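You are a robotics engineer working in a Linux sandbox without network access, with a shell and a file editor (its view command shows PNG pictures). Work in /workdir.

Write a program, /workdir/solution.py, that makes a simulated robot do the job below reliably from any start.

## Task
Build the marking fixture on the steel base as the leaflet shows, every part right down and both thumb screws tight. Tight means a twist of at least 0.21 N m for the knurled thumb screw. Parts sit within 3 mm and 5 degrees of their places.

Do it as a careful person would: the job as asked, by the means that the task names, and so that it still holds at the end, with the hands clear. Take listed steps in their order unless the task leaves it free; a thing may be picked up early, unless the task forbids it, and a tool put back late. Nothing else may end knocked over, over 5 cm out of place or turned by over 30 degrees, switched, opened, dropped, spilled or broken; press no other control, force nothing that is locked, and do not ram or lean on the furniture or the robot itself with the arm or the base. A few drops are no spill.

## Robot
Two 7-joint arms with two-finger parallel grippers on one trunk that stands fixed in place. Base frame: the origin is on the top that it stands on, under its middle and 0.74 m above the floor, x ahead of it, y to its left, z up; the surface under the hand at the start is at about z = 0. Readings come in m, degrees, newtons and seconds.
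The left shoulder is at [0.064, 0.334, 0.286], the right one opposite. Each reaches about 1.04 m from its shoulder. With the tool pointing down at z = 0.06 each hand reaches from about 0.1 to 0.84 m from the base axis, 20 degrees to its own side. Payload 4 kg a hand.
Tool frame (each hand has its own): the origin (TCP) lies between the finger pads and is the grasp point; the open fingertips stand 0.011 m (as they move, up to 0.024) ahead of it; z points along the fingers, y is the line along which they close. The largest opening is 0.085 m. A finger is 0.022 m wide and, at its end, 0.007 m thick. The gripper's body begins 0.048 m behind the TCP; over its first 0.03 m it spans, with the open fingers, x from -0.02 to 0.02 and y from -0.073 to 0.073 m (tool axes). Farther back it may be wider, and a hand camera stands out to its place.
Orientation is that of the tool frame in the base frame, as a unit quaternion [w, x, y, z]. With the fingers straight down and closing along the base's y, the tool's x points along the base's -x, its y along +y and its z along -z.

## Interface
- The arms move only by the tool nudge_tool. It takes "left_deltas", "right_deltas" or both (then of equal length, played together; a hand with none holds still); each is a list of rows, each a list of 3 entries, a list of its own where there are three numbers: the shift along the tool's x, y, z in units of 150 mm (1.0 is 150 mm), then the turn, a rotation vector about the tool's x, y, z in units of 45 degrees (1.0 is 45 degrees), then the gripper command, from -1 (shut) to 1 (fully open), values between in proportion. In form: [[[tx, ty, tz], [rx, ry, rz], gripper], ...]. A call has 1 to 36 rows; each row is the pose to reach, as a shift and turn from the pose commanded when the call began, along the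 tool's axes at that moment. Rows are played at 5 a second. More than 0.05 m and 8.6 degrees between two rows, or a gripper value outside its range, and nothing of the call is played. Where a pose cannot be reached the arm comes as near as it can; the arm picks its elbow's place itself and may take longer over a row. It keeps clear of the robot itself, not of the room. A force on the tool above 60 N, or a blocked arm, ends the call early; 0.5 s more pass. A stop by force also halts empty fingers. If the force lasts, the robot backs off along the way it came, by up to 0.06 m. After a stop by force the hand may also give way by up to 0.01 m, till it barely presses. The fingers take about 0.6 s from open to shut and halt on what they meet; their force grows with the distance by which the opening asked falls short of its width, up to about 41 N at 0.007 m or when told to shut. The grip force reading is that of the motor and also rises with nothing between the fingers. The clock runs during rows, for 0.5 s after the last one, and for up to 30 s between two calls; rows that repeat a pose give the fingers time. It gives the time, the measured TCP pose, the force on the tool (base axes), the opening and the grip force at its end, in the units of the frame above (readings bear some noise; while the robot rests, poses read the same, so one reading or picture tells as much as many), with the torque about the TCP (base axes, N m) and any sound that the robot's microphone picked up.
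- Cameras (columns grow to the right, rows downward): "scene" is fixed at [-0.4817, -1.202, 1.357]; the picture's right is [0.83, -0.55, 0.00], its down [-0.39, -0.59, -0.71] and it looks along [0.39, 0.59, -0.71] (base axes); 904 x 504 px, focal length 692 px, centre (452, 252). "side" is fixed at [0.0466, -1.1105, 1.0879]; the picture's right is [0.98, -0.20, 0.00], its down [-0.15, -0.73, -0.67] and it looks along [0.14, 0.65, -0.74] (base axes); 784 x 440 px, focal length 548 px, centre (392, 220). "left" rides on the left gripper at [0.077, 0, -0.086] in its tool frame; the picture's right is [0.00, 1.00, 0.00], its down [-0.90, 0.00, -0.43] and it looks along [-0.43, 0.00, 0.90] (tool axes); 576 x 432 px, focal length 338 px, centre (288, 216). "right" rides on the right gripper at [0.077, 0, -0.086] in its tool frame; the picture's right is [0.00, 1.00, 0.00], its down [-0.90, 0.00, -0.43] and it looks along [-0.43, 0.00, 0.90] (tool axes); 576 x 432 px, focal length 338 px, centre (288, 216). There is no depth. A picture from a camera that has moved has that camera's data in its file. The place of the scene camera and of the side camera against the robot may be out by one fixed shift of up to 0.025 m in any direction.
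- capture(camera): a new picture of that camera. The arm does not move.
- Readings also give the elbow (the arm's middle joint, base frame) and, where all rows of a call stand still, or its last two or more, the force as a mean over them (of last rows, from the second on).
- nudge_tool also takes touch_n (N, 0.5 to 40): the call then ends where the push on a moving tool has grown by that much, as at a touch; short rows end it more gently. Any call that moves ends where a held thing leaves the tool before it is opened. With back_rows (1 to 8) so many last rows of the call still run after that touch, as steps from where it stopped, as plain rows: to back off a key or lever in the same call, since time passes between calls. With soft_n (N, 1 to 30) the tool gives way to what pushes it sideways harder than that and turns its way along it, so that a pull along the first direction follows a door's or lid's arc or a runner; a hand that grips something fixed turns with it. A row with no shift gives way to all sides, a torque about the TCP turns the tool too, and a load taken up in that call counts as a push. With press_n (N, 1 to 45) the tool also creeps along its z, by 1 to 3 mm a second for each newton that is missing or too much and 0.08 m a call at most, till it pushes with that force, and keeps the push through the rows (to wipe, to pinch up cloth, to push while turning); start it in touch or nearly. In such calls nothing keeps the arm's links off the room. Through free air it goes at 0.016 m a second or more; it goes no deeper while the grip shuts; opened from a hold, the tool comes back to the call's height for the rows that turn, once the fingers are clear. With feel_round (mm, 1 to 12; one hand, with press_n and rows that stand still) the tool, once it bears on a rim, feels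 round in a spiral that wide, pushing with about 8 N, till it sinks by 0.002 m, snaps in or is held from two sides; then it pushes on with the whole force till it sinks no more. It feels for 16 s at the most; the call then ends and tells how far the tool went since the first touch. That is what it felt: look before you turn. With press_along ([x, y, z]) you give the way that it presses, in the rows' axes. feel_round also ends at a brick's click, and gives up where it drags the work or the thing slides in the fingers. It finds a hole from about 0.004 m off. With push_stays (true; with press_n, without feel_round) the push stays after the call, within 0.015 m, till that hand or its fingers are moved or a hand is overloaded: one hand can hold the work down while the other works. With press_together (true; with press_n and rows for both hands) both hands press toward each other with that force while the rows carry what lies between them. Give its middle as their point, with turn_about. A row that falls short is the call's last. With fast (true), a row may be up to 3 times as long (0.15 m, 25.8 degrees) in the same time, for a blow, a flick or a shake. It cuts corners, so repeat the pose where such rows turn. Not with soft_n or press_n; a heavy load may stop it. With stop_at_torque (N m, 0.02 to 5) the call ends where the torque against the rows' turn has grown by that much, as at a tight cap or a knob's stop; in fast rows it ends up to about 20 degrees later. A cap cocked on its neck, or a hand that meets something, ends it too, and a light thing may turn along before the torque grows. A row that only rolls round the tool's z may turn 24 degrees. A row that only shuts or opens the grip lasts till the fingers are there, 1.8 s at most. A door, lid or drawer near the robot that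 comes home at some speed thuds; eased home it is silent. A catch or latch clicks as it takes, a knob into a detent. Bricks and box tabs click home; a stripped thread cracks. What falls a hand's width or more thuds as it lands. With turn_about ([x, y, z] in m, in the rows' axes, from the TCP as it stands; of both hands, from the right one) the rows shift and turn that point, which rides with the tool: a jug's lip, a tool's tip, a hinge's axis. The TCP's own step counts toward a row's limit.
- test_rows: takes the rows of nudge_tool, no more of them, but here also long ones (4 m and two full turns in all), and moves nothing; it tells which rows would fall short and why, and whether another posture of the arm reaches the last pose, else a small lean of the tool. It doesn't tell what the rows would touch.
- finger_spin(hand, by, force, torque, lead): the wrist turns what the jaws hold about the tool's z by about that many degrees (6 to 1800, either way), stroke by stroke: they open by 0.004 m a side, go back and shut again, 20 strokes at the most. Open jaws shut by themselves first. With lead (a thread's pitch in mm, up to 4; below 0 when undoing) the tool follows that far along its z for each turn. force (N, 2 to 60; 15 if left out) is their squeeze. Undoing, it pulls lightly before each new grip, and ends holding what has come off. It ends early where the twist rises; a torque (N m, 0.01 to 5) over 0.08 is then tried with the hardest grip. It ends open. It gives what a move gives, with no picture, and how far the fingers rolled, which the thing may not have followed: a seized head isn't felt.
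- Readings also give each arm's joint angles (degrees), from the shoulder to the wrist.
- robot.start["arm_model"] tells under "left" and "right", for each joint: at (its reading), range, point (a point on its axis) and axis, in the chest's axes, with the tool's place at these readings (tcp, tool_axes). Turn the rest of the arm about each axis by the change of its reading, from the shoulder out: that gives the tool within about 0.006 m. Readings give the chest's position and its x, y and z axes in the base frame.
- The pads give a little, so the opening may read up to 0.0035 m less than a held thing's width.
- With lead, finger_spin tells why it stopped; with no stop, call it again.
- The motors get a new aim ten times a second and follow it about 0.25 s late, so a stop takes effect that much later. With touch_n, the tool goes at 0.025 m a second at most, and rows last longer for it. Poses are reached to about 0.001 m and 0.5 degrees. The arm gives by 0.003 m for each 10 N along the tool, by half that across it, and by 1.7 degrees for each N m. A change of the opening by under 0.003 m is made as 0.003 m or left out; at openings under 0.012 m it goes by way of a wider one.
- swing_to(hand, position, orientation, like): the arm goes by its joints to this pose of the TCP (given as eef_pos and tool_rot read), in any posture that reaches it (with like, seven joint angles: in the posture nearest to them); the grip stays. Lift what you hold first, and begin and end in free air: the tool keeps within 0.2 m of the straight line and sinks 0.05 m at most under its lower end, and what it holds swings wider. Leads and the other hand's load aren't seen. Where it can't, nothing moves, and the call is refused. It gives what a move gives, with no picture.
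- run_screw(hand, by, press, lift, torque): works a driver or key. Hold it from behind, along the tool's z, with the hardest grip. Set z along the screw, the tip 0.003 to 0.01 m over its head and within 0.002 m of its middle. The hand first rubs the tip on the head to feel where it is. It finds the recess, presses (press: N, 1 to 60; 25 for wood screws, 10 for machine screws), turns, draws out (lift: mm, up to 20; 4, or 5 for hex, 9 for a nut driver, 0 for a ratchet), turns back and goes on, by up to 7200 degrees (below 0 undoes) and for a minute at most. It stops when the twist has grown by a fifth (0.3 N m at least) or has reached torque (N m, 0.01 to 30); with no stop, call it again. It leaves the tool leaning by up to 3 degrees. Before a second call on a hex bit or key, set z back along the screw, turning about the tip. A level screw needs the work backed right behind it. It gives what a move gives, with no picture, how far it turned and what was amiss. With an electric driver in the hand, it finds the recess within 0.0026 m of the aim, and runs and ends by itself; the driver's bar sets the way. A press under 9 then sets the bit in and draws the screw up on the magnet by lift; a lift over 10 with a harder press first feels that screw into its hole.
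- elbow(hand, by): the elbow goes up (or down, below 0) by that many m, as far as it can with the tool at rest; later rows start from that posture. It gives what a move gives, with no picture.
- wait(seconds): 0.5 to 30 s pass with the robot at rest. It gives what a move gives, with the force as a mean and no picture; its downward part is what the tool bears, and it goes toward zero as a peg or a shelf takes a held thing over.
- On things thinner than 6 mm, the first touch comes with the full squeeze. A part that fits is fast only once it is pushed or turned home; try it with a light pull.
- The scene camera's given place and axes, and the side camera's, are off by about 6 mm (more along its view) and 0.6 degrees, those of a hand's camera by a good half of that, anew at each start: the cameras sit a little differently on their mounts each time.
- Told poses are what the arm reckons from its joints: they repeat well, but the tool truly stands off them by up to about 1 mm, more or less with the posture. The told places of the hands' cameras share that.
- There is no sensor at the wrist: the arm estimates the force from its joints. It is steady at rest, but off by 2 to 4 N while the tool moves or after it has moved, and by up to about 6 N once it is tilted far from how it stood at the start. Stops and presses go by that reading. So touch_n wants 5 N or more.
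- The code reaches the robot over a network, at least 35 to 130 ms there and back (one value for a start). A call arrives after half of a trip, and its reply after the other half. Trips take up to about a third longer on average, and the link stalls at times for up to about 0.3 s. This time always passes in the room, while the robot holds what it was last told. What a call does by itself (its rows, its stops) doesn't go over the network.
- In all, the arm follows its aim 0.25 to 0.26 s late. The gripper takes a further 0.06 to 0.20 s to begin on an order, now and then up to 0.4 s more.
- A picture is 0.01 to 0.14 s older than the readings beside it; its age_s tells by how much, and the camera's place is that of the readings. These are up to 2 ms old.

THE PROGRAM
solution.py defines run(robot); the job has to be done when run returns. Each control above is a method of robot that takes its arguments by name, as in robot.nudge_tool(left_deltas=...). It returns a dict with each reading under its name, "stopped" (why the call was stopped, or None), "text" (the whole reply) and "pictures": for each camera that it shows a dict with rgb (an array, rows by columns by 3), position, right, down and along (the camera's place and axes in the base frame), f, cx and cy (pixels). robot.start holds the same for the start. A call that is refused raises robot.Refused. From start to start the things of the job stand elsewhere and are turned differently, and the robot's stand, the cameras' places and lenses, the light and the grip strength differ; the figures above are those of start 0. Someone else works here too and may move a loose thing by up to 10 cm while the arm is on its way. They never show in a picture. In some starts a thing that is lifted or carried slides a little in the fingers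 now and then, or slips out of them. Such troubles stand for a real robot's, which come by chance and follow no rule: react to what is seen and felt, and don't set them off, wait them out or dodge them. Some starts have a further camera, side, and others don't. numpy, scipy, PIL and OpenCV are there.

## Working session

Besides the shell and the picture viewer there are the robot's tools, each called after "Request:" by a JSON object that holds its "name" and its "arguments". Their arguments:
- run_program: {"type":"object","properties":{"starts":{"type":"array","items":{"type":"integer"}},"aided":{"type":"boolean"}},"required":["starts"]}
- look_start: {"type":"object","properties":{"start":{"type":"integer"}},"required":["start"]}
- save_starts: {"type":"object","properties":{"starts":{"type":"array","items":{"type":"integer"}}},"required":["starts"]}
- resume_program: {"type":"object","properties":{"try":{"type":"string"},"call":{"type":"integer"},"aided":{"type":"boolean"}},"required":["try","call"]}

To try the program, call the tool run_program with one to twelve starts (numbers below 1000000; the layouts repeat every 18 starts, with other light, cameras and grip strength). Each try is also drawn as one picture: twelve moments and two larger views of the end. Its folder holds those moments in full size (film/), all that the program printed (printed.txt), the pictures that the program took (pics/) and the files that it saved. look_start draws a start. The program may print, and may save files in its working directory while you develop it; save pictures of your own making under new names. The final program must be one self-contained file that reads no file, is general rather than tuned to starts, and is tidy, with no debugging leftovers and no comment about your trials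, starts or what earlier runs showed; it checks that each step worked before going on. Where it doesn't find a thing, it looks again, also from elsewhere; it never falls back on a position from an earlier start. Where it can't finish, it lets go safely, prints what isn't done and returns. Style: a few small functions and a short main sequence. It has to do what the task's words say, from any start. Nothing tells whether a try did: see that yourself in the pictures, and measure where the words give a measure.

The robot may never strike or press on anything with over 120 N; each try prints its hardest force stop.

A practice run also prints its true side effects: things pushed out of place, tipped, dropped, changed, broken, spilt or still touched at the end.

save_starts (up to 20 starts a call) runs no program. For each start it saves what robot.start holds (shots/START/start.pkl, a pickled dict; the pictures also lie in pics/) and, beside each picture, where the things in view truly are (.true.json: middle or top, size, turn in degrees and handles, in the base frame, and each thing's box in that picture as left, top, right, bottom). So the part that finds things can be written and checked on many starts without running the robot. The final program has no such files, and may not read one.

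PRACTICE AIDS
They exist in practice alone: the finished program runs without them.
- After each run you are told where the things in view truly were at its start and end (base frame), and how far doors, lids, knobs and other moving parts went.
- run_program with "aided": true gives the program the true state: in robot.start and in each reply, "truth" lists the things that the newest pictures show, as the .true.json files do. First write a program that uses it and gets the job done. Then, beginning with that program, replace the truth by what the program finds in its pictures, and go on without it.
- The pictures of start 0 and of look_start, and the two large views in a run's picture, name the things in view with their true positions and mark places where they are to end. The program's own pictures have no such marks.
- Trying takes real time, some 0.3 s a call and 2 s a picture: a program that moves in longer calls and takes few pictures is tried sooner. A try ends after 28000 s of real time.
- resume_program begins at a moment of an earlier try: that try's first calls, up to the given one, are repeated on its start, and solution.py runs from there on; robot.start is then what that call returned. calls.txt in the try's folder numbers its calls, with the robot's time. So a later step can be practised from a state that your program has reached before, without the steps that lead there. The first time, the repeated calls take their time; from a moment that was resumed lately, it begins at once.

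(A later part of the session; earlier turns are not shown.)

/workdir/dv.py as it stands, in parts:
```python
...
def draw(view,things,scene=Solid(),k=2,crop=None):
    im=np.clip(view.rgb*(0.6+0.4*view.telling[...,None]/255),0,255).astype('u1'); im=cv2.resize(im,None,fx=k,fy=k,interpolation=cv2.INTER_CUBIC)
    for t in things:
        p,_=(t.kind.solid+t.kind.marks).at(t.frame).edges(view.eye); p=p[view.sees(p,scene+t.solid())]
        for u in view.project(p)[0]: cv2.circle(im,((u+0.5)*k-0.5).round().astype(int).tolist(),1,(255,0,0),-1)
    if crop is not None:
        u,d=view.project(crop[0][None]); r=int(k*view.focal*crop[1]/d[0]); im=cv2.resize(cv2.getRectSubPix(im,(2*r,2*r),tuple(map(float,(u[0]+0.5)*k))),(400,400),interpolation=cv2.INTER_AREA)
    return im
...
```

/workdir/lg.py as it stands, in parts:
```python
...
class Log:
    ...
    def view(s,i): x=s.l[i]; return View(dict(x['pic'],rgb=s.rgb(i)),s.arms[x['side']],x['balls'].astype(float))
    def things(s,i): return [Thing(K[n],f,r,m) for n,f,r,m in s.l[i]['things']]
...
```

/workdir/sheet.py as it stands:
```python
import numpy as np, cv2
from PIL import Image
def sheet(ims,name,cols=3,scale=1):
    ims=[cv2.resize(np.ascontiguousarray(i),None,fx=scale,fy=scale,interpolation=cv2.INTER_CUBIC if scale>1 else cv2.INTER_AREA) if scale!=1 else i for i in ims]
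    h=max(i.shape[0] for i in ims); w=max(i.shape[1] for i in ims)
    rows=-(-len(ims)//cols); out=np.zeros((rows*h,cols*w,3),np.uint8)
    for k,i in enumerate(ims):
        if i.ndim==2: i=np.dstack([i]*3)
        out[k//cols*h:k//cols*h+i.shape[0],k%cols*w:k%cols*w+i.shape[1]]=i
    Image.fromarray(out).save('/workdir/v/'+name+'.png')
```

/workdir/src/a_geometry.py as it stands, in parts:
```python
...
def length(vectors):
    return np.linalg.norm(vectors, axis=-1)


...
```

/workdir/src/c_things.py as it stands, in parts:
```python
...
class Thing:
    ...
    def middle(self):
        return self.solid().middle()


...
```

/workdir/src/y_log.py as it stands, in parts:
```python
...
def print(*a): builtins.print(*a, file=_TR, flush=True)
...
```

```bash
cd /workdir && cat lg.py tr.sh mkr.py t_close.py t_one.py; ls; ls runs* tries* 2>/dev/null | head -50
```

```text
from dv import *
import glob,json,io
from PIL import Image
K={k.name:k for k in (BASE,)+LARGE+SMALL}
NAME={PLATE:'blue nest',SHIELD:'orange',DOWEL:'dowel',SCREW:'knurled',SPIGOT:'round sp',PIN:'brass',POST:'grooved',SCREW_BLOCK:'screw block',SPIGOT_BLOCK:'spigot block',LEAFLET:'fixture'}
def centre(t):
    s=t.kind.solid; lo=(s.frames[:,2,3]-s.halves[:,2]).min(); hi=(s.frames[:,2,3]+s.halves[:,2]).max()
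    return (t.frame@[0,0,(lo+hi)/2,1])[:3]
class Log:
    def __init__(s,run):
        s.dir=(glob.glob(f'/workdir/runs/{run}')+glob.glob(f'/workdir/runs/{run}*'))[0]; s.l=pickle.load(open(s.dir+'/log.pkl','rb'))
        s.files=[f for f in sorted(glob.glob(s.dir+'/pics/*.png'),key=lambda f:int(f.split('/')[-1].split('_')[0])) if not f.split('/')[-1].startswith('000')]
        r=R(); r.start=s.l[0].get('start') or pickle.load(open(f"/workdir/data/survey{int(s.dir.split('start')[1])%18}.pkl",'rb'))['start']; s.robot=r
        s.arms={}
        for side in('left','right'):
            a=s.arms[side]=Arm(r,side); last=[x for x in s.l if x['side']==side][-1]; a.mount_error=last['mount']; a.base=last['base']
    def rgb(s,i):
        f=f'{s.dir}/view{i%len(s.l)}.png'
        return np.array(Image.open(f if glob.glob(f) else s.files[i]).convert('RGB'))
    def view(s,i): x=s.l[i]; return View(dict(x['pic'],rgb=s.rgb(i)),s.arms[x['side']],x['balls'].astype(float))
    def things(s,i): return [Thing(K[n],f,r,m) for n,f,r,m in s.l[i]['things']]
    def bench(s,i):
        b=Bench(s.robot); b.arms=list(s.arms.values()); b.things=s.things(i); b.middle=b.things[0].middle()*(1,1,0); b.unseen=Solid(); b.rests={K[k]:Solid(f,h,np.zeros(len(f),bool)) for k,(f,h) in s.l[i]['rests'].items()}
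        b.bases={a:a.base for a in b.arms}; x=s.l[i]; a=s.arms[x['side']]; a.angles=x['angles']; a.tool=x['tool']; a.width=x['width']; b.other(a).angles=x['other']
        return b
    def show(s,ids,name='t',cols=3,scale=1):
        ims=[]
        for i in ids:
            im=s.rgb(i); cv2.putText(im,f"{i} {s.l[i]['tag'][0]} t{s.l[i]['t']:.0f} {s.l[i]['side'][0]}",(5,20),0,0.6,(255,255,0),2); ims.append(im)
        sheet(ims,name,cols,scale)
    def groups(s,tag='close_up'):
        out=[]
        for i,x in enumerate(s.l):
            if tag in x['tag']:
                if out and out[-1][-1]==i-1 and len(out[-1])<3: out[-1].append(i)
                else: out.append([i])
        return out
if __name__=='__main__': Log(sys.argv[1]).show(list(map(int,sys.argv[2:])),scale=0.7)
#!/bin/sh
# tr.sh RUN : the notable lines of a trace
awk '/^  press \{.feel_round.: 4\}/&&/sank/{next} /^  held 0\.[6-9]/{next} /^  hover 0\.[5-9]/{next} /^  seated True/{next} /^ done/{next} /^  spun/{next} /^ cal.*True/{next} /new \[\]$/{next} {print}' runs/$1/trace.txt | sed "s/ cpu[0-9]*//; s/'//g" | cut -c1-${2:-170}
"""mkr.py RUN VIEW snippet.py : dev solution with the bench's state at that view embedded; snippet defines go(bench)"""
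import sys,pickle,glob,base64,subprocess
d=glob.glob(f'runs/{sys.argv[1]}*')[0]; l=pickle.load(open(d+'/log.pkl','rb')); i=int(sys.argv[2]); i%=len(l)
st=l[0].get('start') or pickle.load(open(f"data/survey{int(d.split('start')[1])%18}.pkl",'rb'))['start']
last={s:[x for x in l[:i+1] if x['side']==s][-1] for s in('left','right')}
state=dict(model=st['arm_model'],chest=st['chest position'],things=l[i]['things'],rests=l[i]['rests'],mount={s:x['mount'] for s,x in last.items()},base={s:x['base'] for s,x in last.items()})
subprocess.run('./mk.sh')
open('solution.py','a').write(f'''
import base64
_S=pickle.loads(base64.b64decode({base64.b64encode(pickle.dumps(state))!r}))
def _run(robot):
    robot.start.update(robot.wait(seconds=0.5)); robot.start['arm_model']=_S['model']; robot.start['chest position']=_S['chest']
    K={{k.name:k for k in (BASE,)+LARGE+SMALL}}
    b=Bench(robot); b.things=[Thing(K[n],f,r,m) for n,f,r,m in _S['things']]; b.middle=b.things[0].middle()*(1,1,0); b.unseen=Solid()
    b.rests={{K[k]:Solid(f,h,np.zeros(len(f),bool)) for k,(f,h) in _S['rests'].items()}}
    for a in b.arms: a.mount_error=_S['mount'][a.side]; b.bases[a]=_S['base'][a.side]; a.opening=a.width
    go(b)
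'''+open(sys.argv[3]).read())
"""re-runs the close-up identification of logged runs against the truth"""
from lg import *
def aimed(views):
    A=np.zeros((3,3)); b=np.zeros(3)
    for v in views:
        P=np.eye(3)-np.outer(v.told[:3,2],v.told[:3,2]); A+=P; b+=P@v.told[:3,3]
    return np.linalg.solve(A+1e-6*np.eye(3),b)
def case(L,g):
    b=L.bench(g[0]); views=[L.view(i) for i in g]; p=aimed(views)
    th=min(b.things[1:],key=lambda t:length(t.middle()-p)); b.things.remove(th); return b,views,th
if __name__=='__main__':
  for run in sys.argv[1:]:
    L=Log(run); s=run; n=0
    for g in L.groups():
        if len(g)<2 or g[-1]>=len(L.files) and not glob.glob(L.dir+'/view*'): continue
        b,views,th=case(L,g); before=list(b.things); t0=time.time(); b.update(views); n+=1
        truth=L.l[g[-1]]['truth']
        new=[t for t in b.things if t not in before]
        tr=[x for x in truth if x['name'].startswith(NAME[th.kind]) and 'centre' in x and length(x['centre']-th.middle())<0.03]
        if tr and not [t for t in new if t.kind is th.kind]: s+=f"\n  {g} MISS {th.kind.name} {tr[0]['centre']} t{tr[0]['tilt']} leads {[(round(t.rating,2),t.dbg) for t in b.leads if t.kind is th.kind]}"
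        for x in new:
            tr=[y for y in truth if y['name'].startswith(NAME[x.kind]) and 'centre' in y]
            if not tr: s+=f'\n  {g} PHANTOM {x.kind.name} {centre(x)} {x.rating:.2f}'; continue
            k=min(tr,key=lambda k:length(centre(x)-k['centre'])); e=(centre(x)-k['centre'])*1000
            dt=min(abs(tilt(x.frame)-k['tilt']),abs(180-tilt(x.frame)-k['tilt']) if x.kind is DOWEL else 999)
            if length(e)>2.5 or dt>3 or x.rating<0.65: s+=f"\n  {g} {x.kind.name} {centre(x).round(2)} r{x.rating:.2f} {x.dbg} e{e.round(1)} t{tilt(x.frame):.0f}/{k['tilt']}"
    print(s,'\n  n',n,flush=True)
"""t_one.py RUN i j k : close-up identification with pictures"""
from t_close import *
ims=[]
for spec in sys.argv[1:]:
    run,ids=spec.split(':'); L=Log(run); g=list(map(int,ids.split(',')))
    b,views,th=case(L,g); before=list(b.things); b.update(views); p=aimed(views)
    new=[t for t in b.things+b.leads if t not in before and length(t.middle()-p)<0.05]
    print(spec,'aimed',p,'was',th.kind.name,centre(th),[(x['name'],x['centre'],x['tilt']) for x in L.l[g[-1]]['truth'] if 'centre' in x and length(x['centre']-p)<0.06])
    for t in new: print('   ',t.kind.name,centre(t),round(tilt(t.frame)),round(t.rating,2),t.dbg)
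    ims+=[cv2.resize(draw(v,new[:1],crop=(p,0.045)),(300,300)) for v in views]+[np.zeros((300,300,3),'u1')]*(3-len(views))
sheet(ims,'t',6 if len(ims)>3 else 3)
body.py
col1.py
crops.py
data
dev_list.py
dv.py
kin0.py
lg.py
lib0.py
meas1.py
mk.sh
mkr.py
mkx.py
old
pics
runs
sheet.py
shots
show_survey.py
showlog.py
solution.py
src
start0
t_base.py
t_case.py
t_close.py
t_dbg.py
t_find.py
t_leaf.py
t_mask.py
t_mem.py
t_odd.py
t_one.py
t_ortho.py
t_plan.py
t_post.py
t_tint.py
tf.sh
tp.sh
tr.sh
util0.py
v
x1.py
x2.py
x3.py
x4.py
x5.py
x6.py
runs:
002_start6
003_start0
005_start0
006_start0
007_start8
008_start0
008_start8
009_start1
009_start2
009_start3
009_start4
009_start5
009_start6
009_start7
009_start9
010_start10
010_start11
010_start12
010_start13
010_start14
010_start15
010_start16
010_start17
011_start5
012_start5
013_start5
014_start5
015_start5
016_start5
017_start5
018_start0
018_start1
018_start10
018_start11
018_start2
018_start3
018_start4
018_start5
018_start6
018_start7
018_start8
018_start9
019_start0
020_start0
021_start0
021_start14
022_start19
022_start21
022_start22
```

```bash
cd /workdir && for s in 19 21 24 34 35; do echo "== $s"; head -c 2600 runs/022_start$s/trace.txt | sed "s/'//g" | cut -c1-700; done
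```

```text
== 19
 cal [t112 v18 cpu4] left True [290.4  45.1  -0. ] [ 0.5  0.9 -2.9 -2.5  1.9  0.4]
 cal [t160 v22 cpu4] right True [292.1  44.7   0.5] [-2.   0.8 -3.5  0.8 -4.5  0.6]
 update [t160 v22 cpu42] 12 new [leaflet [625 -20 137] t0 h7 r0.85, shield [ 292 -187   50] t0 h92 r0.89, plate [386 286  18] t0 h83 r0.90, block [376 427   8] t0 h90 r0.89, block [ 377 -310    9] t0 h90 r0.84, post [ 457 -280   47] t0 h-90 r0.85, post [ 457 -340   47] t0 h90 r0.78, spigot [646 351  11] t0 h-124 r0.82, spigot [343 565  11] t0 h-121 r0.79, spigot [190 409  11] t0 h-116 r0.71, screw [ 535 -357   14] t90 h115 r0.78, screw [ 281 -440   14] t90 h-125 r0.77, pin [423 116  19] t0 h0 r0.86, pin [461  80  19] t0 h0 r0.82, pin [429 359  19] t0 h0 r0.68, dowel [ 213 -337   15] t0 h-0 r0.78]
STEP dowel (-42, 108) [t160 v22 cpu42]
 lead dowel [ 91 287  15] t0 h0 r0.47
 update [t220 v24 cpu45] 2 new []
 lead dowel [198 402  29] t129 h180 r0.53
 update [t251 v27 cpu48] 3 new []
 lead dowel [331 543  28] t90 h-150 r0.46
 update [t276 v30 cpu52] 3 new [] doubt [pin [429 359  19] t0 h0 r0.51]
 lead dowel [ 27 375   9] t90 h-75 r0.44
Traceback (most recent call last):
  File "solution.py", line 1461, in run
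    try: _run(robot)
         ~~~~^^^^^^^
  File "solution.py", line 1373, in run
    part = mount(bench, step)
  File "solution.py", line 1455, in mount
    try: p = _mount(bench, step); print( done, _err(p)); return p
             ~~~~~~^^^^^^^^^^^^^
  File "solution.py", line 1310, in mount
    part = bench.locate(step.kind, failures // 2)
  File "solution.py", line 937, in locate
    self.follow_leads(kind)
    ~~~~~~~~~~~~~~~~~^^^^^^
  File "solution.py", line 932, in follow_leads
    self.examine(leads[0])
    ~~~~~~~~~~~~^^^^^^^^^^
  File "solution.py", line 1432, in examine
    return _examine(self, thing)
  File "solution.py", line 922, in examine
    self.update(views)
    ~~~~~~~~~~~^^^^^^^
  File "solution.py", line 1425, in update
    before = {t: t.rating for t in self.things}; _update(self, views)
                                                 ~~~~~~~^^^^^^^^^^^^^
  File "solution.py", line 916, in update
    self.search(kind, views)
    ~~~~~~~~~~~^^^^^^^^^^^^^
  File "solution.py", line 897, in search
    found = find(kind, views, self.scene(*[thing for thing in self.loose(kind) if thing.rating < SURE]), self.middle[:2] + offset, reach)
  File "solution.py", line 788, in find
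    places = likely_places(kind, stances, grid(middle, reach, stride, Solid() if kind.levels else scene), views, scene)
  File "solution.py", line 778, in likely_
== 21
 cal [t118 v18 cpu4] left True [292.2  -6.4   0.1] [-3.5  0.5 -1.4  4.8 -5.5 -2. ]
 cal [t157 v22 cpu4] right True [292.1  -5.1   0.3] [ 0.3  1.2  0.6 -3.2 -1.1  0.8]
 update [t157 v22 cpu41] 12 new [leaflet [623 -82 137] t0 h-3 r0.85, shield [ 284 -234   50] t0 h72 r0.86, plate [380 250  18] t0 h91 r0.94, block [378 375   8] t0 h90 r0.90, block [ 310 -399    8] t0 h85 r0.78, post [ 393 -375   46] t0 h-94 r0.78, post [ 388 -435   45] t0 h87 r0.73, spigot [311 511  11] t0 h0 r0.86, spigot [185 475  11] t0 h77 r0.85, spigot [574 358  11] t0 h-120 r0.69, screw [ 313 -369   24] t0 h-3 r0.81, screw [ 475 -357   14] t90 h-20 r0.74, pin [ 93 409  19] t0 h0 r0.86, pin [121 159  19] t0 h-0 r0.83, pin [410  80  19] t0 h-0 r0.78, dowel [ 423 -117   15] t180 h-139 r0.77, dowel [ 417 -197   15] t180 h-140 r0.76]
STEP dowel (-42, 108) [t157 v22 cpu41]
 update [t214 v25 cpu44] 3 new [dowel [ 417 -196   15] t0 h80 r0.80]
 part dowel [ 417 -196   15] t0 h80 r0.80 err [0.  0.5 0. ] true t0 y-95.0
 move [t214 v25 cpu48] direct C0.88 right g0.77 c0.00/0.11 lean0/0
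  hover 0.62 [ 0.4 -0.1  0. ]
  held 0.09 [0.2 0.  0.1] [ 0. -0.  0.]
  press {feel_round: 4} [-0.1 -0.3 -0. ] [ 0.8 -0.3  1.6] ank and bears again, or is held from two sides
  seated False 1 0.73 0 [-0.8  0.3  4.4]
 update [t299 v31 cpu51] 3 new []
 lead dowel [773 -72   6] t90 h132 r0.52
Traceback (most recent call last):
  File "solution.py", line 1461, in run
    try: _run(robot)
         ~~~~^^^^^^^
  File "solution.py", line 1373, in run
    part = mount(bench, step)
  File "solution.py", line 1455, in mount
    try: p = _mount(bench, step); print( done, _err(p)); return p
             ~~~~~~^^^^^^^^^^^^^
  File "solution.py", line 1310, in mount
    part = bench.locate(step.kind, failures // 2)
  File "solution.py", line 937, in locate
    self.follow_leads(kind)
    ~~~~~~~~~~~~~~~~~^^^^^^
  File "solution.py", line 932, in follow_leads
    self.examine(leads[0])
    ~~~~~~~~~~~~^^^^^^^^^^
  File "solution.py", line 1432, in examine
    return _examine(self, thing)
  File "solution.py", line 922, in examine
    self.update(views)
    ~~~~~~~~~~~^^^^^^^
  File "solution.py", line 1425, in update
    before = {t: t.rating for t in self.things}; _update(self, views)
                                                 ~~~~~~~^^^^^^^^^^^^^
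  File "solution.py", line 916, in update
    self.search(kind, views)
    ~~~~~~~~~~~^^^^^^^^^^^^^
  File "solution.py", line 897, in search
    found = find(kind, views, self.scene(*[thing for thing in self.loose(kind) if thing.rating < 
== 24
 cal [t116 v18 cpu3] left True [291.9 -55.6  -0.2] [ 1.8  2.1 -0.6  0.4  1.5 -3.6]
 cal [t154 v22 cpu4] right True [292.2 -54.6   0.2] [-2.5 -2.8  0.1  0.9  3.8  3.7]
 update [t154 v22 cpu42] 12 new [leaflet [ 638 -164  136] t0 h3 r0.73, shield [ 381 -278   50] t0 h88 r0.80, plate [292 200  17] t0 h86 r0.93, block [437 355   9] t0 h90 r0.90, post [ 458 -438   43] t0 h90 r0.72, post [ 458 -381   43] t0 h-91 r0.65, spigot [517 380  18] t0 h4 r0.87, spigot [176 372  11] t0 h4 r0.78, spigot [261 368  11] t0 h-3 r0.73, screw [ 555 -478   14] t90 h177 r0.76, screw [ 403 -348   18] t103 h-86 r0.58, pin [534  78  19] t0 h-0 r0.84, pin [447 453  19] t0 h-0 r0.82, pin [450 -41  19] t0 h-0 r0.77, dowel [ 171 -176   15] t180 h60 r0.65, dowel [ 242 -355   15] t0 h0 r0.63]
STEP dowel (-42, 108) [t154 v22 cpu42]
 update [t215 v25 cpu47] 3 new [dowel [ 242 -355   15] t180 h-180 r0.87]
 part dowel [ 242 -355   15] t180 h-180 r0.87 err [0.2 1.2 0. ] true t0 y-89.0
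 move [t215 v25 cpu53] direct C1.15 left g0.77 c0.38/0.00 lean0/0
  hover 0.53 [-0.2 -1.7  0. ]
  held 0.0 [0. 0. 0.] [ 0. -0. -0.]
  press {feel_round: 4} [-0.6 -0.9  0.2] [0.2 0.5 1.2] ank and bears again, or is held from two sides
  seated False 1 0.75 0 [-2.  -0.8  3.3]
 update [t302 v31 cpu56] 3 new []
 lead dowel [ 396 -360   16] t0 h0 r0.46
 update [t336 v34 cpu63] 3 new [post [ 455 -442   43] t0 h90 r0.74] doubt [post [ 458 -438   43] t0 h90 r0.50]
 lead dowel [ 548 -457   21] t141 h141 r0.54
 update [t368 v37 cpu69] 3 new [post [ 457 -379   47] t0 h-91 r0.79, post [ 457 -439   42] t0 h90 r0.68, dowel [ 399 -354   18] t51 h-48 r0.61] doubt [post [ 455 -442   43] t0 h90 r0.54]
 update [t397 v40 cpu73] 3 new []
 lead dowel [ 332 -453    6] t90 h-1 r0.51
 update [t425 v43 cpu74] 3 new [block [ 377 -410    9] t0 h90 r0.59, dowel [ 391 -358   35] t32 h-162 r0.56]
 update [t453 v46 cpu77] 3 new [dowel [ 552 -492   15] t0 h0 r0.65]
 update [t477 v49 cpu81] 3 new []
 lead dowel [ 418 -371   32] t59 h-23 r0.54
 update [t501 v52 cpu84] 3 new [dowel [ 552 -462   15] t36 h159 r0.59]
 update [t526 v55 cpu87] 3 new []
FAILED no dowel is to be seen
Not finished: no dowel is to be seen
END [t536 v55 cpu87]
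== 34
 cal [t117 v18 cpu3] left True [241.  -3.  -0.] [ 1.3 -1.7 -2.2  3.   0.5 -4.1]
 cal [t156 v22 cpu4] right True [241.6  -5.5   0.2] [ 0.1  2.5  0.6 -1.4 -8.9 -0.4]
 update [t156 v22 cpu37] 12 new [leaflet [594  39 136] t0 h3 r0.84, shield [ 267 -226   50] t0 h89 r0.87, plate [271 257  18] t0 h87 r0.86, block [325 379   9] t0 h90 r0.84, block [ 328 -358    9] t0 h87 r0.84, post [ 410 -333   47] t0 h-95 r0.80, post [ 406 -393   46] t0 h87 r0.73, spigot [463 527  13] t15 h-49 r0.75, spigot [397  53  11] t0 h78 r0.70, spigot [180 474  11] t0 h-3 r0.67, screw [ 478 -482   14] t90 h58 r0.81, screw [ 511 -400   14] t90 h-88 r0.76, pin [417 465  19] t0 h-0 r0.77, pin [388 191  19] t0 h-0 r0.76, pin [245 505  19] t0 h-0 r0.74, dowel [  60 -244   15] t180 h-180 r0.81, dowel [ 398 -447   15] t0 h-82 r0.67]
STEP dowel (-42, 108) [t156 v22 cpu37]
 update [t212 v25 cpu42] 3 new [dowel [ 397 -447   15] t180 h180 r0.74]
 part dowel [ 397 -447   15] t180 h180 r0.74 err [0.4 0.  0. ] true t0 y-18.0
 move [t212 v25 cpu44] direct C1.02 right g0.77 c0.14/0.11 lean0/0
  hover 0.55 [-0.8 -0.1  0. ]
  held 0.0 [-0.  0.  0.] [ 0.  0. -0.]
  press {feel_round: 4} [-0.6  0.7 -2.5] [-15.   -5.2   7.5] 
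  seated True 2 0.7 0 [ 0.1 -0.   0.2]
 done err [-0.8 -0.6  0.2] true t0 y43.0
STEP dowel (-42, -108) [t300 v29 cpu46]
   NOWAY [-0.032] [ 58.  16.   4. 139. -11.  53. 147.] [[-163.   88.  -87.  142.   38.   89.   82.]]
 update [t318 v31 cpu48] 2 new [dowel [  60 -243   15] t0 h-0 r0.71]
 part dowel [  60 -243   15] t0 h-0 r0.71 err [ 0.5 -0.  -0. ] true t0 y167.0
 move [t318 v31 cpu50] direct C1.67 left g1.00 c0.41/0.27 lean22/22
  hover 0.66 [-0.5  1.8  0. ]
  held 0.29 [-0.   0.2 -0.5] [ 0.  -0.1 -0. ]
  press {feel_round: 4} [ 1.1 -0.9 -1.3] [-1.4 -0.8  0.9] ank and bears again, or is held from two sides
  seated True 1 0.61 0 [-0.6  2.2 -0.4]
 done err [ 0.1 -0.6  0.2] true t0 y-100.0
STEP nest plate (-28, 0) [t381 v34 cpu51]
 update [t394 v37 cpu55] 3 new [plate [271 257  18] t0 h87 r0.90]
 part plate [271 257  18] t0 h87 r0.90 err [-1.9  1.7  1. ] true t0 y-3.0
 move [t394 v37 cpu58] direct C1.54 right g1.25 c0.27/0.03 lean0/0
  hover 0.95 [ 1.6 -2.8 -0.1]
  held 0.9 [-0.6 -0.5 -1.3] [-0.  -0.  -0.2]
  press {feel_round: 4} [-1.1 -0.  -0.9] [ 0.4 -0.6 -4.5] ank and bears again, or is held from two sides
  seated True 2 0.91 0 [-0.5 -0.3  0.3]
 done err [0.6 0.4 0.2] true t0 y-90.0
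STEP thumb screw (-28, 135) [t465 v41 cpu59]
 update [t488 v44 cpu64] 3 new [screw [ 478 -482   14] t90 h60 r0.70]
 part screw [ 478 -482   14] t90 h6
== 35
 cal [t113 v18 cpu3] left True [290.7  45.3  -0.3] [  1.    0.2   5.7   2.5   2.3 -11.7]
 cal [t161 v22 cpu4] right True [291.8  44.6   0.2] [-1.3  1.  -4.3  6.6 -4.3  3. ]
 update [t161 v22 cpu41] 12 new [leaflet [604 -36 137] t0 h3 r0.85, shield [ 341 -182   50] t0 h90 r0.87, plate [399 299  16] t0 h96 r0.70, block [378 429   7] t0 h91 r0.72, block [ 363 -350    9] t0 h123 r0.81, post [ 413 -281   47] t0 h-56 r0.81, post [ 446 -331   47] t0 h124 r0.76, spigot [206 540  11] t0 h2 r0.63, spigot [591 488  12] t9 h7 r0.59, screw [ 347 -325   26] t0 h0 r0.83, screw [ 373 -420   17] t100 h78 r0.69, pin [509 451  19] t0 h-0 r0.56, pin [390 203  19] t0 h-0 r0.55, dowel [ 218 -368   15] t180 h100 r0.65, dowel [ 125 -181   15] t180 h-180 r0.55]
STEP dowel (-42, 108) [t161 v22 cpu41]
 update [t222 v25 cpu50] 3 new [dowel [ 218 -368   15] t0 h0 r0.77]
 part dowel [ 218 -368   15] t0 h0 r0.77 err [-0.1 -0.5  0. ] true t0 y79.0
 move [t222 v25 cpu61] direct C1.35 left g0.87 c0.41/0.07 lean5/5
  hover 0.7 [-2.1  0.8 -0. ]
  held 0.19 [-0.5 -0.  -0.2] [-0.   0.1  0. ]
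  press {feel_round: 4} [ 3.  -1.8 -1.2] [-1.2 -0.1  1.9] ank and bears again, or is held from two sides
  seated False 1 0.75 0 [-2.2  1.3  3.3]
 update [t323 v31 cpu72] 3 new [spigot [177 304  11] t0 h5 r0.82]
 lead dowel [747 -64  15] t0 h-0 r0.52
Traceback (most recent call last):
  File "solution.py", line 1461, in run
    try: _run(robot)
         ~~~~^^^^^^^
  File "solution.py", line 1373, in run
    part = mount(bench, step)
  File "solution.py", line 1455, in mount
    try: p = _mount(bench, step); print( done, _err(p)); return p
             ~~~~~~^^^^^^^^^^^^^
  File "solution.py", line 1310, in mount
    part = bench.locate(step.kind, failures // 2)
  File "solution.py", line 937, in locate
    self.follow_leads(kind)
    ~~~~~~~~~~~~~~~~~^^^^^^
  File "solution.py", line 932, in follow_leads
    self.examine(leads[0])
    ~~~~~~~~~~~~^^^^^^^^^^
  File "solution.py", line 1432, in examine
    return _examine(self, thing)
  File "solution.py", line 922, in examine
    self.update(views)
    ~~~~~~~~~~~^^^^^^^
  File "solution.py", line 1425, in update
    before = {t: t.rating for t in self.things}; _update(self, views)
                                                 ~~~~~~~^^^^^^^^^^^^^
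  File "solution.py", line 916, in update
    self.search(kind, views)
    ~~~~~~~~~~~^^^^^^^^^^^^^
  File "solution.py", line 897, in search
    found = find(kind, views, self.scene(*[thing for thing in self.loose(kind) if thing.rating < SURE]), self.middle[:2] + offset
```

```bash
cd /workdir && cat dv.py | head -40; python - <<'E'
from lg import *
L=Log('022_start24')
for x in L.l[36]['truth']+L.l[45]['truth']:
    if 'centre' in x and x['centre'][1]<-0.3: print(x['name'],x['centre'],x.get('tilt'),x.get('yaw'))
ims=[]
for i,p in ((34,(0.4,-0.355,0.02)),(35,(0.4,-0.355,0.02)),(36,(0.4,-0.355,0.02)),(43,(0.55,-0.48,0.015)),(44,(0.55,-0.48,0.015)),(45,(0.55,-0.48,0.015))):
    j=37 if i<40 else 46
    th=[t for t in L.things(j) if length(t.middle()-p)<0.05]
    ims.append(cv2.resize(draw(L.view(i),th,crop=(np.array(p),0.05)),(400,400)))
sheet(ims,'t',3)
E
```

```text
"""offline harness"""
import pickle,time,sys
from sheet import sheet
for f in ('a_geometry','b_arm','c_things','d_vision','e_bench','f_grips'): exec(compile(open(f'/workdir/src/{f}.py').read(),f,'exec'))
np.set_printoptions(precision=4,suppress=True,linewidth=170)
class R: pass
def balls_of(arm,angles,tool,width):
    m,r,t=arm.links(angles[None]); hb=hand_balls(width)
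    return np.vstack([np.c_[m[0],r],np.c_[apply(tool if tool is not None else t[0],hb[:,:3]),hb[:,3]]])
def load(L):
    d=pickle.load(open(f'/workdir/data/survey{L}.pkl','rb')); r=R(); r.start=d['start']
    arms={s:Arm(r,s) for s in('left','right')}
    views=[]
    for v in d['views']:
        a=arms[v['side']]; o=arms['left' if v['side']=='right' else 'right']
        views.append(View(v['pic'],a,np.vstack([balls_of(a,v['angles'],v['tool'],v['width']),balls_of(o,v['other'],None,OPEN)])))
    return arms,views,d['truth']
def draw(view,things,scene=Solid(),k=2,crop=None):
    im=np.clip(view.rgb*(0.6+0.4*view.telling[...,None]/255),0,255).astype('u1'); im=cv2.resize(im,None,fx=k,fy=k,interpolation=cv2.INTER_CUBIC)
    for t in things:
        p,_=(t.kind.solid+t.kind.marks).at(t.frame).edges(view.eye); p=p[view.sees(p,scene+t.solid())]
        for u in view.project(p)[0]: cv2.circle(im,((u+0.5)*k-0.5).round().astype(int).tolist(),1,(255,0,0),-1)
    if crop is not None:
        u,d=view.project(crop[0][None]); r=int(k*view.focal*crop[1]/d[0]); im=cv2.resize(cv2.getRectSubPix(im,(2*r,2*r),tuple(map(float,(u[0]+0.5)*k))),(400,400),interpolation=cv2.INTER_AREA)
    return im
def logviews(run,L):
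    import glob
    l=pickle.load(open(glob.glob(f'/workdir/runs/{run}*')[0]+'/log.pkl','rb')); cl,cr,_=pickle.load(open(f'/workdir/data/found{L}.pkl','rb'))
    arms={}
    for s,c in (('left',cl),('right',cr)): arms[s]=R(); arms[s].mount_error=c[1]; arms[s].base=c[0]; arms[s].bench_tint=np.array([-.265,-.16,4.9])
    return [View(x['pic'],arms[x['side']],x['balls']) for x in l],l
def rectify(view,frame,xr,yr,res=0.1,gain=1.0):
    X,Y=np.meshgrid(np.arange(*xr,res),np.arange(yr[1],yr[0],-res)); P=apply(frame,np.stack([X,Y,0*X],-1)*MM)
    im=(255*(view.sample(P,view.rgb)[0]/255)**gain).clip(0,255).astype('u1')
    for x in range(int(np.ceil(xr[0]/5))*5,xr[1],5): im[::6 if x else 2,int((x-xr[0])/res)]=(255,0,0)
    for y in range(int(np.ceil(yr[0]/5+.01))*5,yr[1],5): im[min(int((yr[1]-y)/res),len(im)-1),::6 if y else 2]=(255,0,0)
    return im
grooved post [0.457, -0.38, 0.046] 0 -90.0
grooved post [0.457, -0.44, 0.046] 0 90.0
knurled thumb screw [0.401, -0.349, 0.018] 104 89.0
knurled thumb screw [0.555, -0.477, 0.014] 90 85.0
screw block [0.377, -0.41, 0.008] 0 -90.0
grooved post [0.457, -0.38, 0.046] 0 -90.0
grooved post [0.457, -0.44, 0.046] 0 90.0
knurled thumb screw [0.401, -0.349, 0.018] 104 89.0
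knurled thumb screw [0.555, -0.477, 0.014] 90 85.0
screw block [0.377, -0.41, 0.008] 0 -90.0
```

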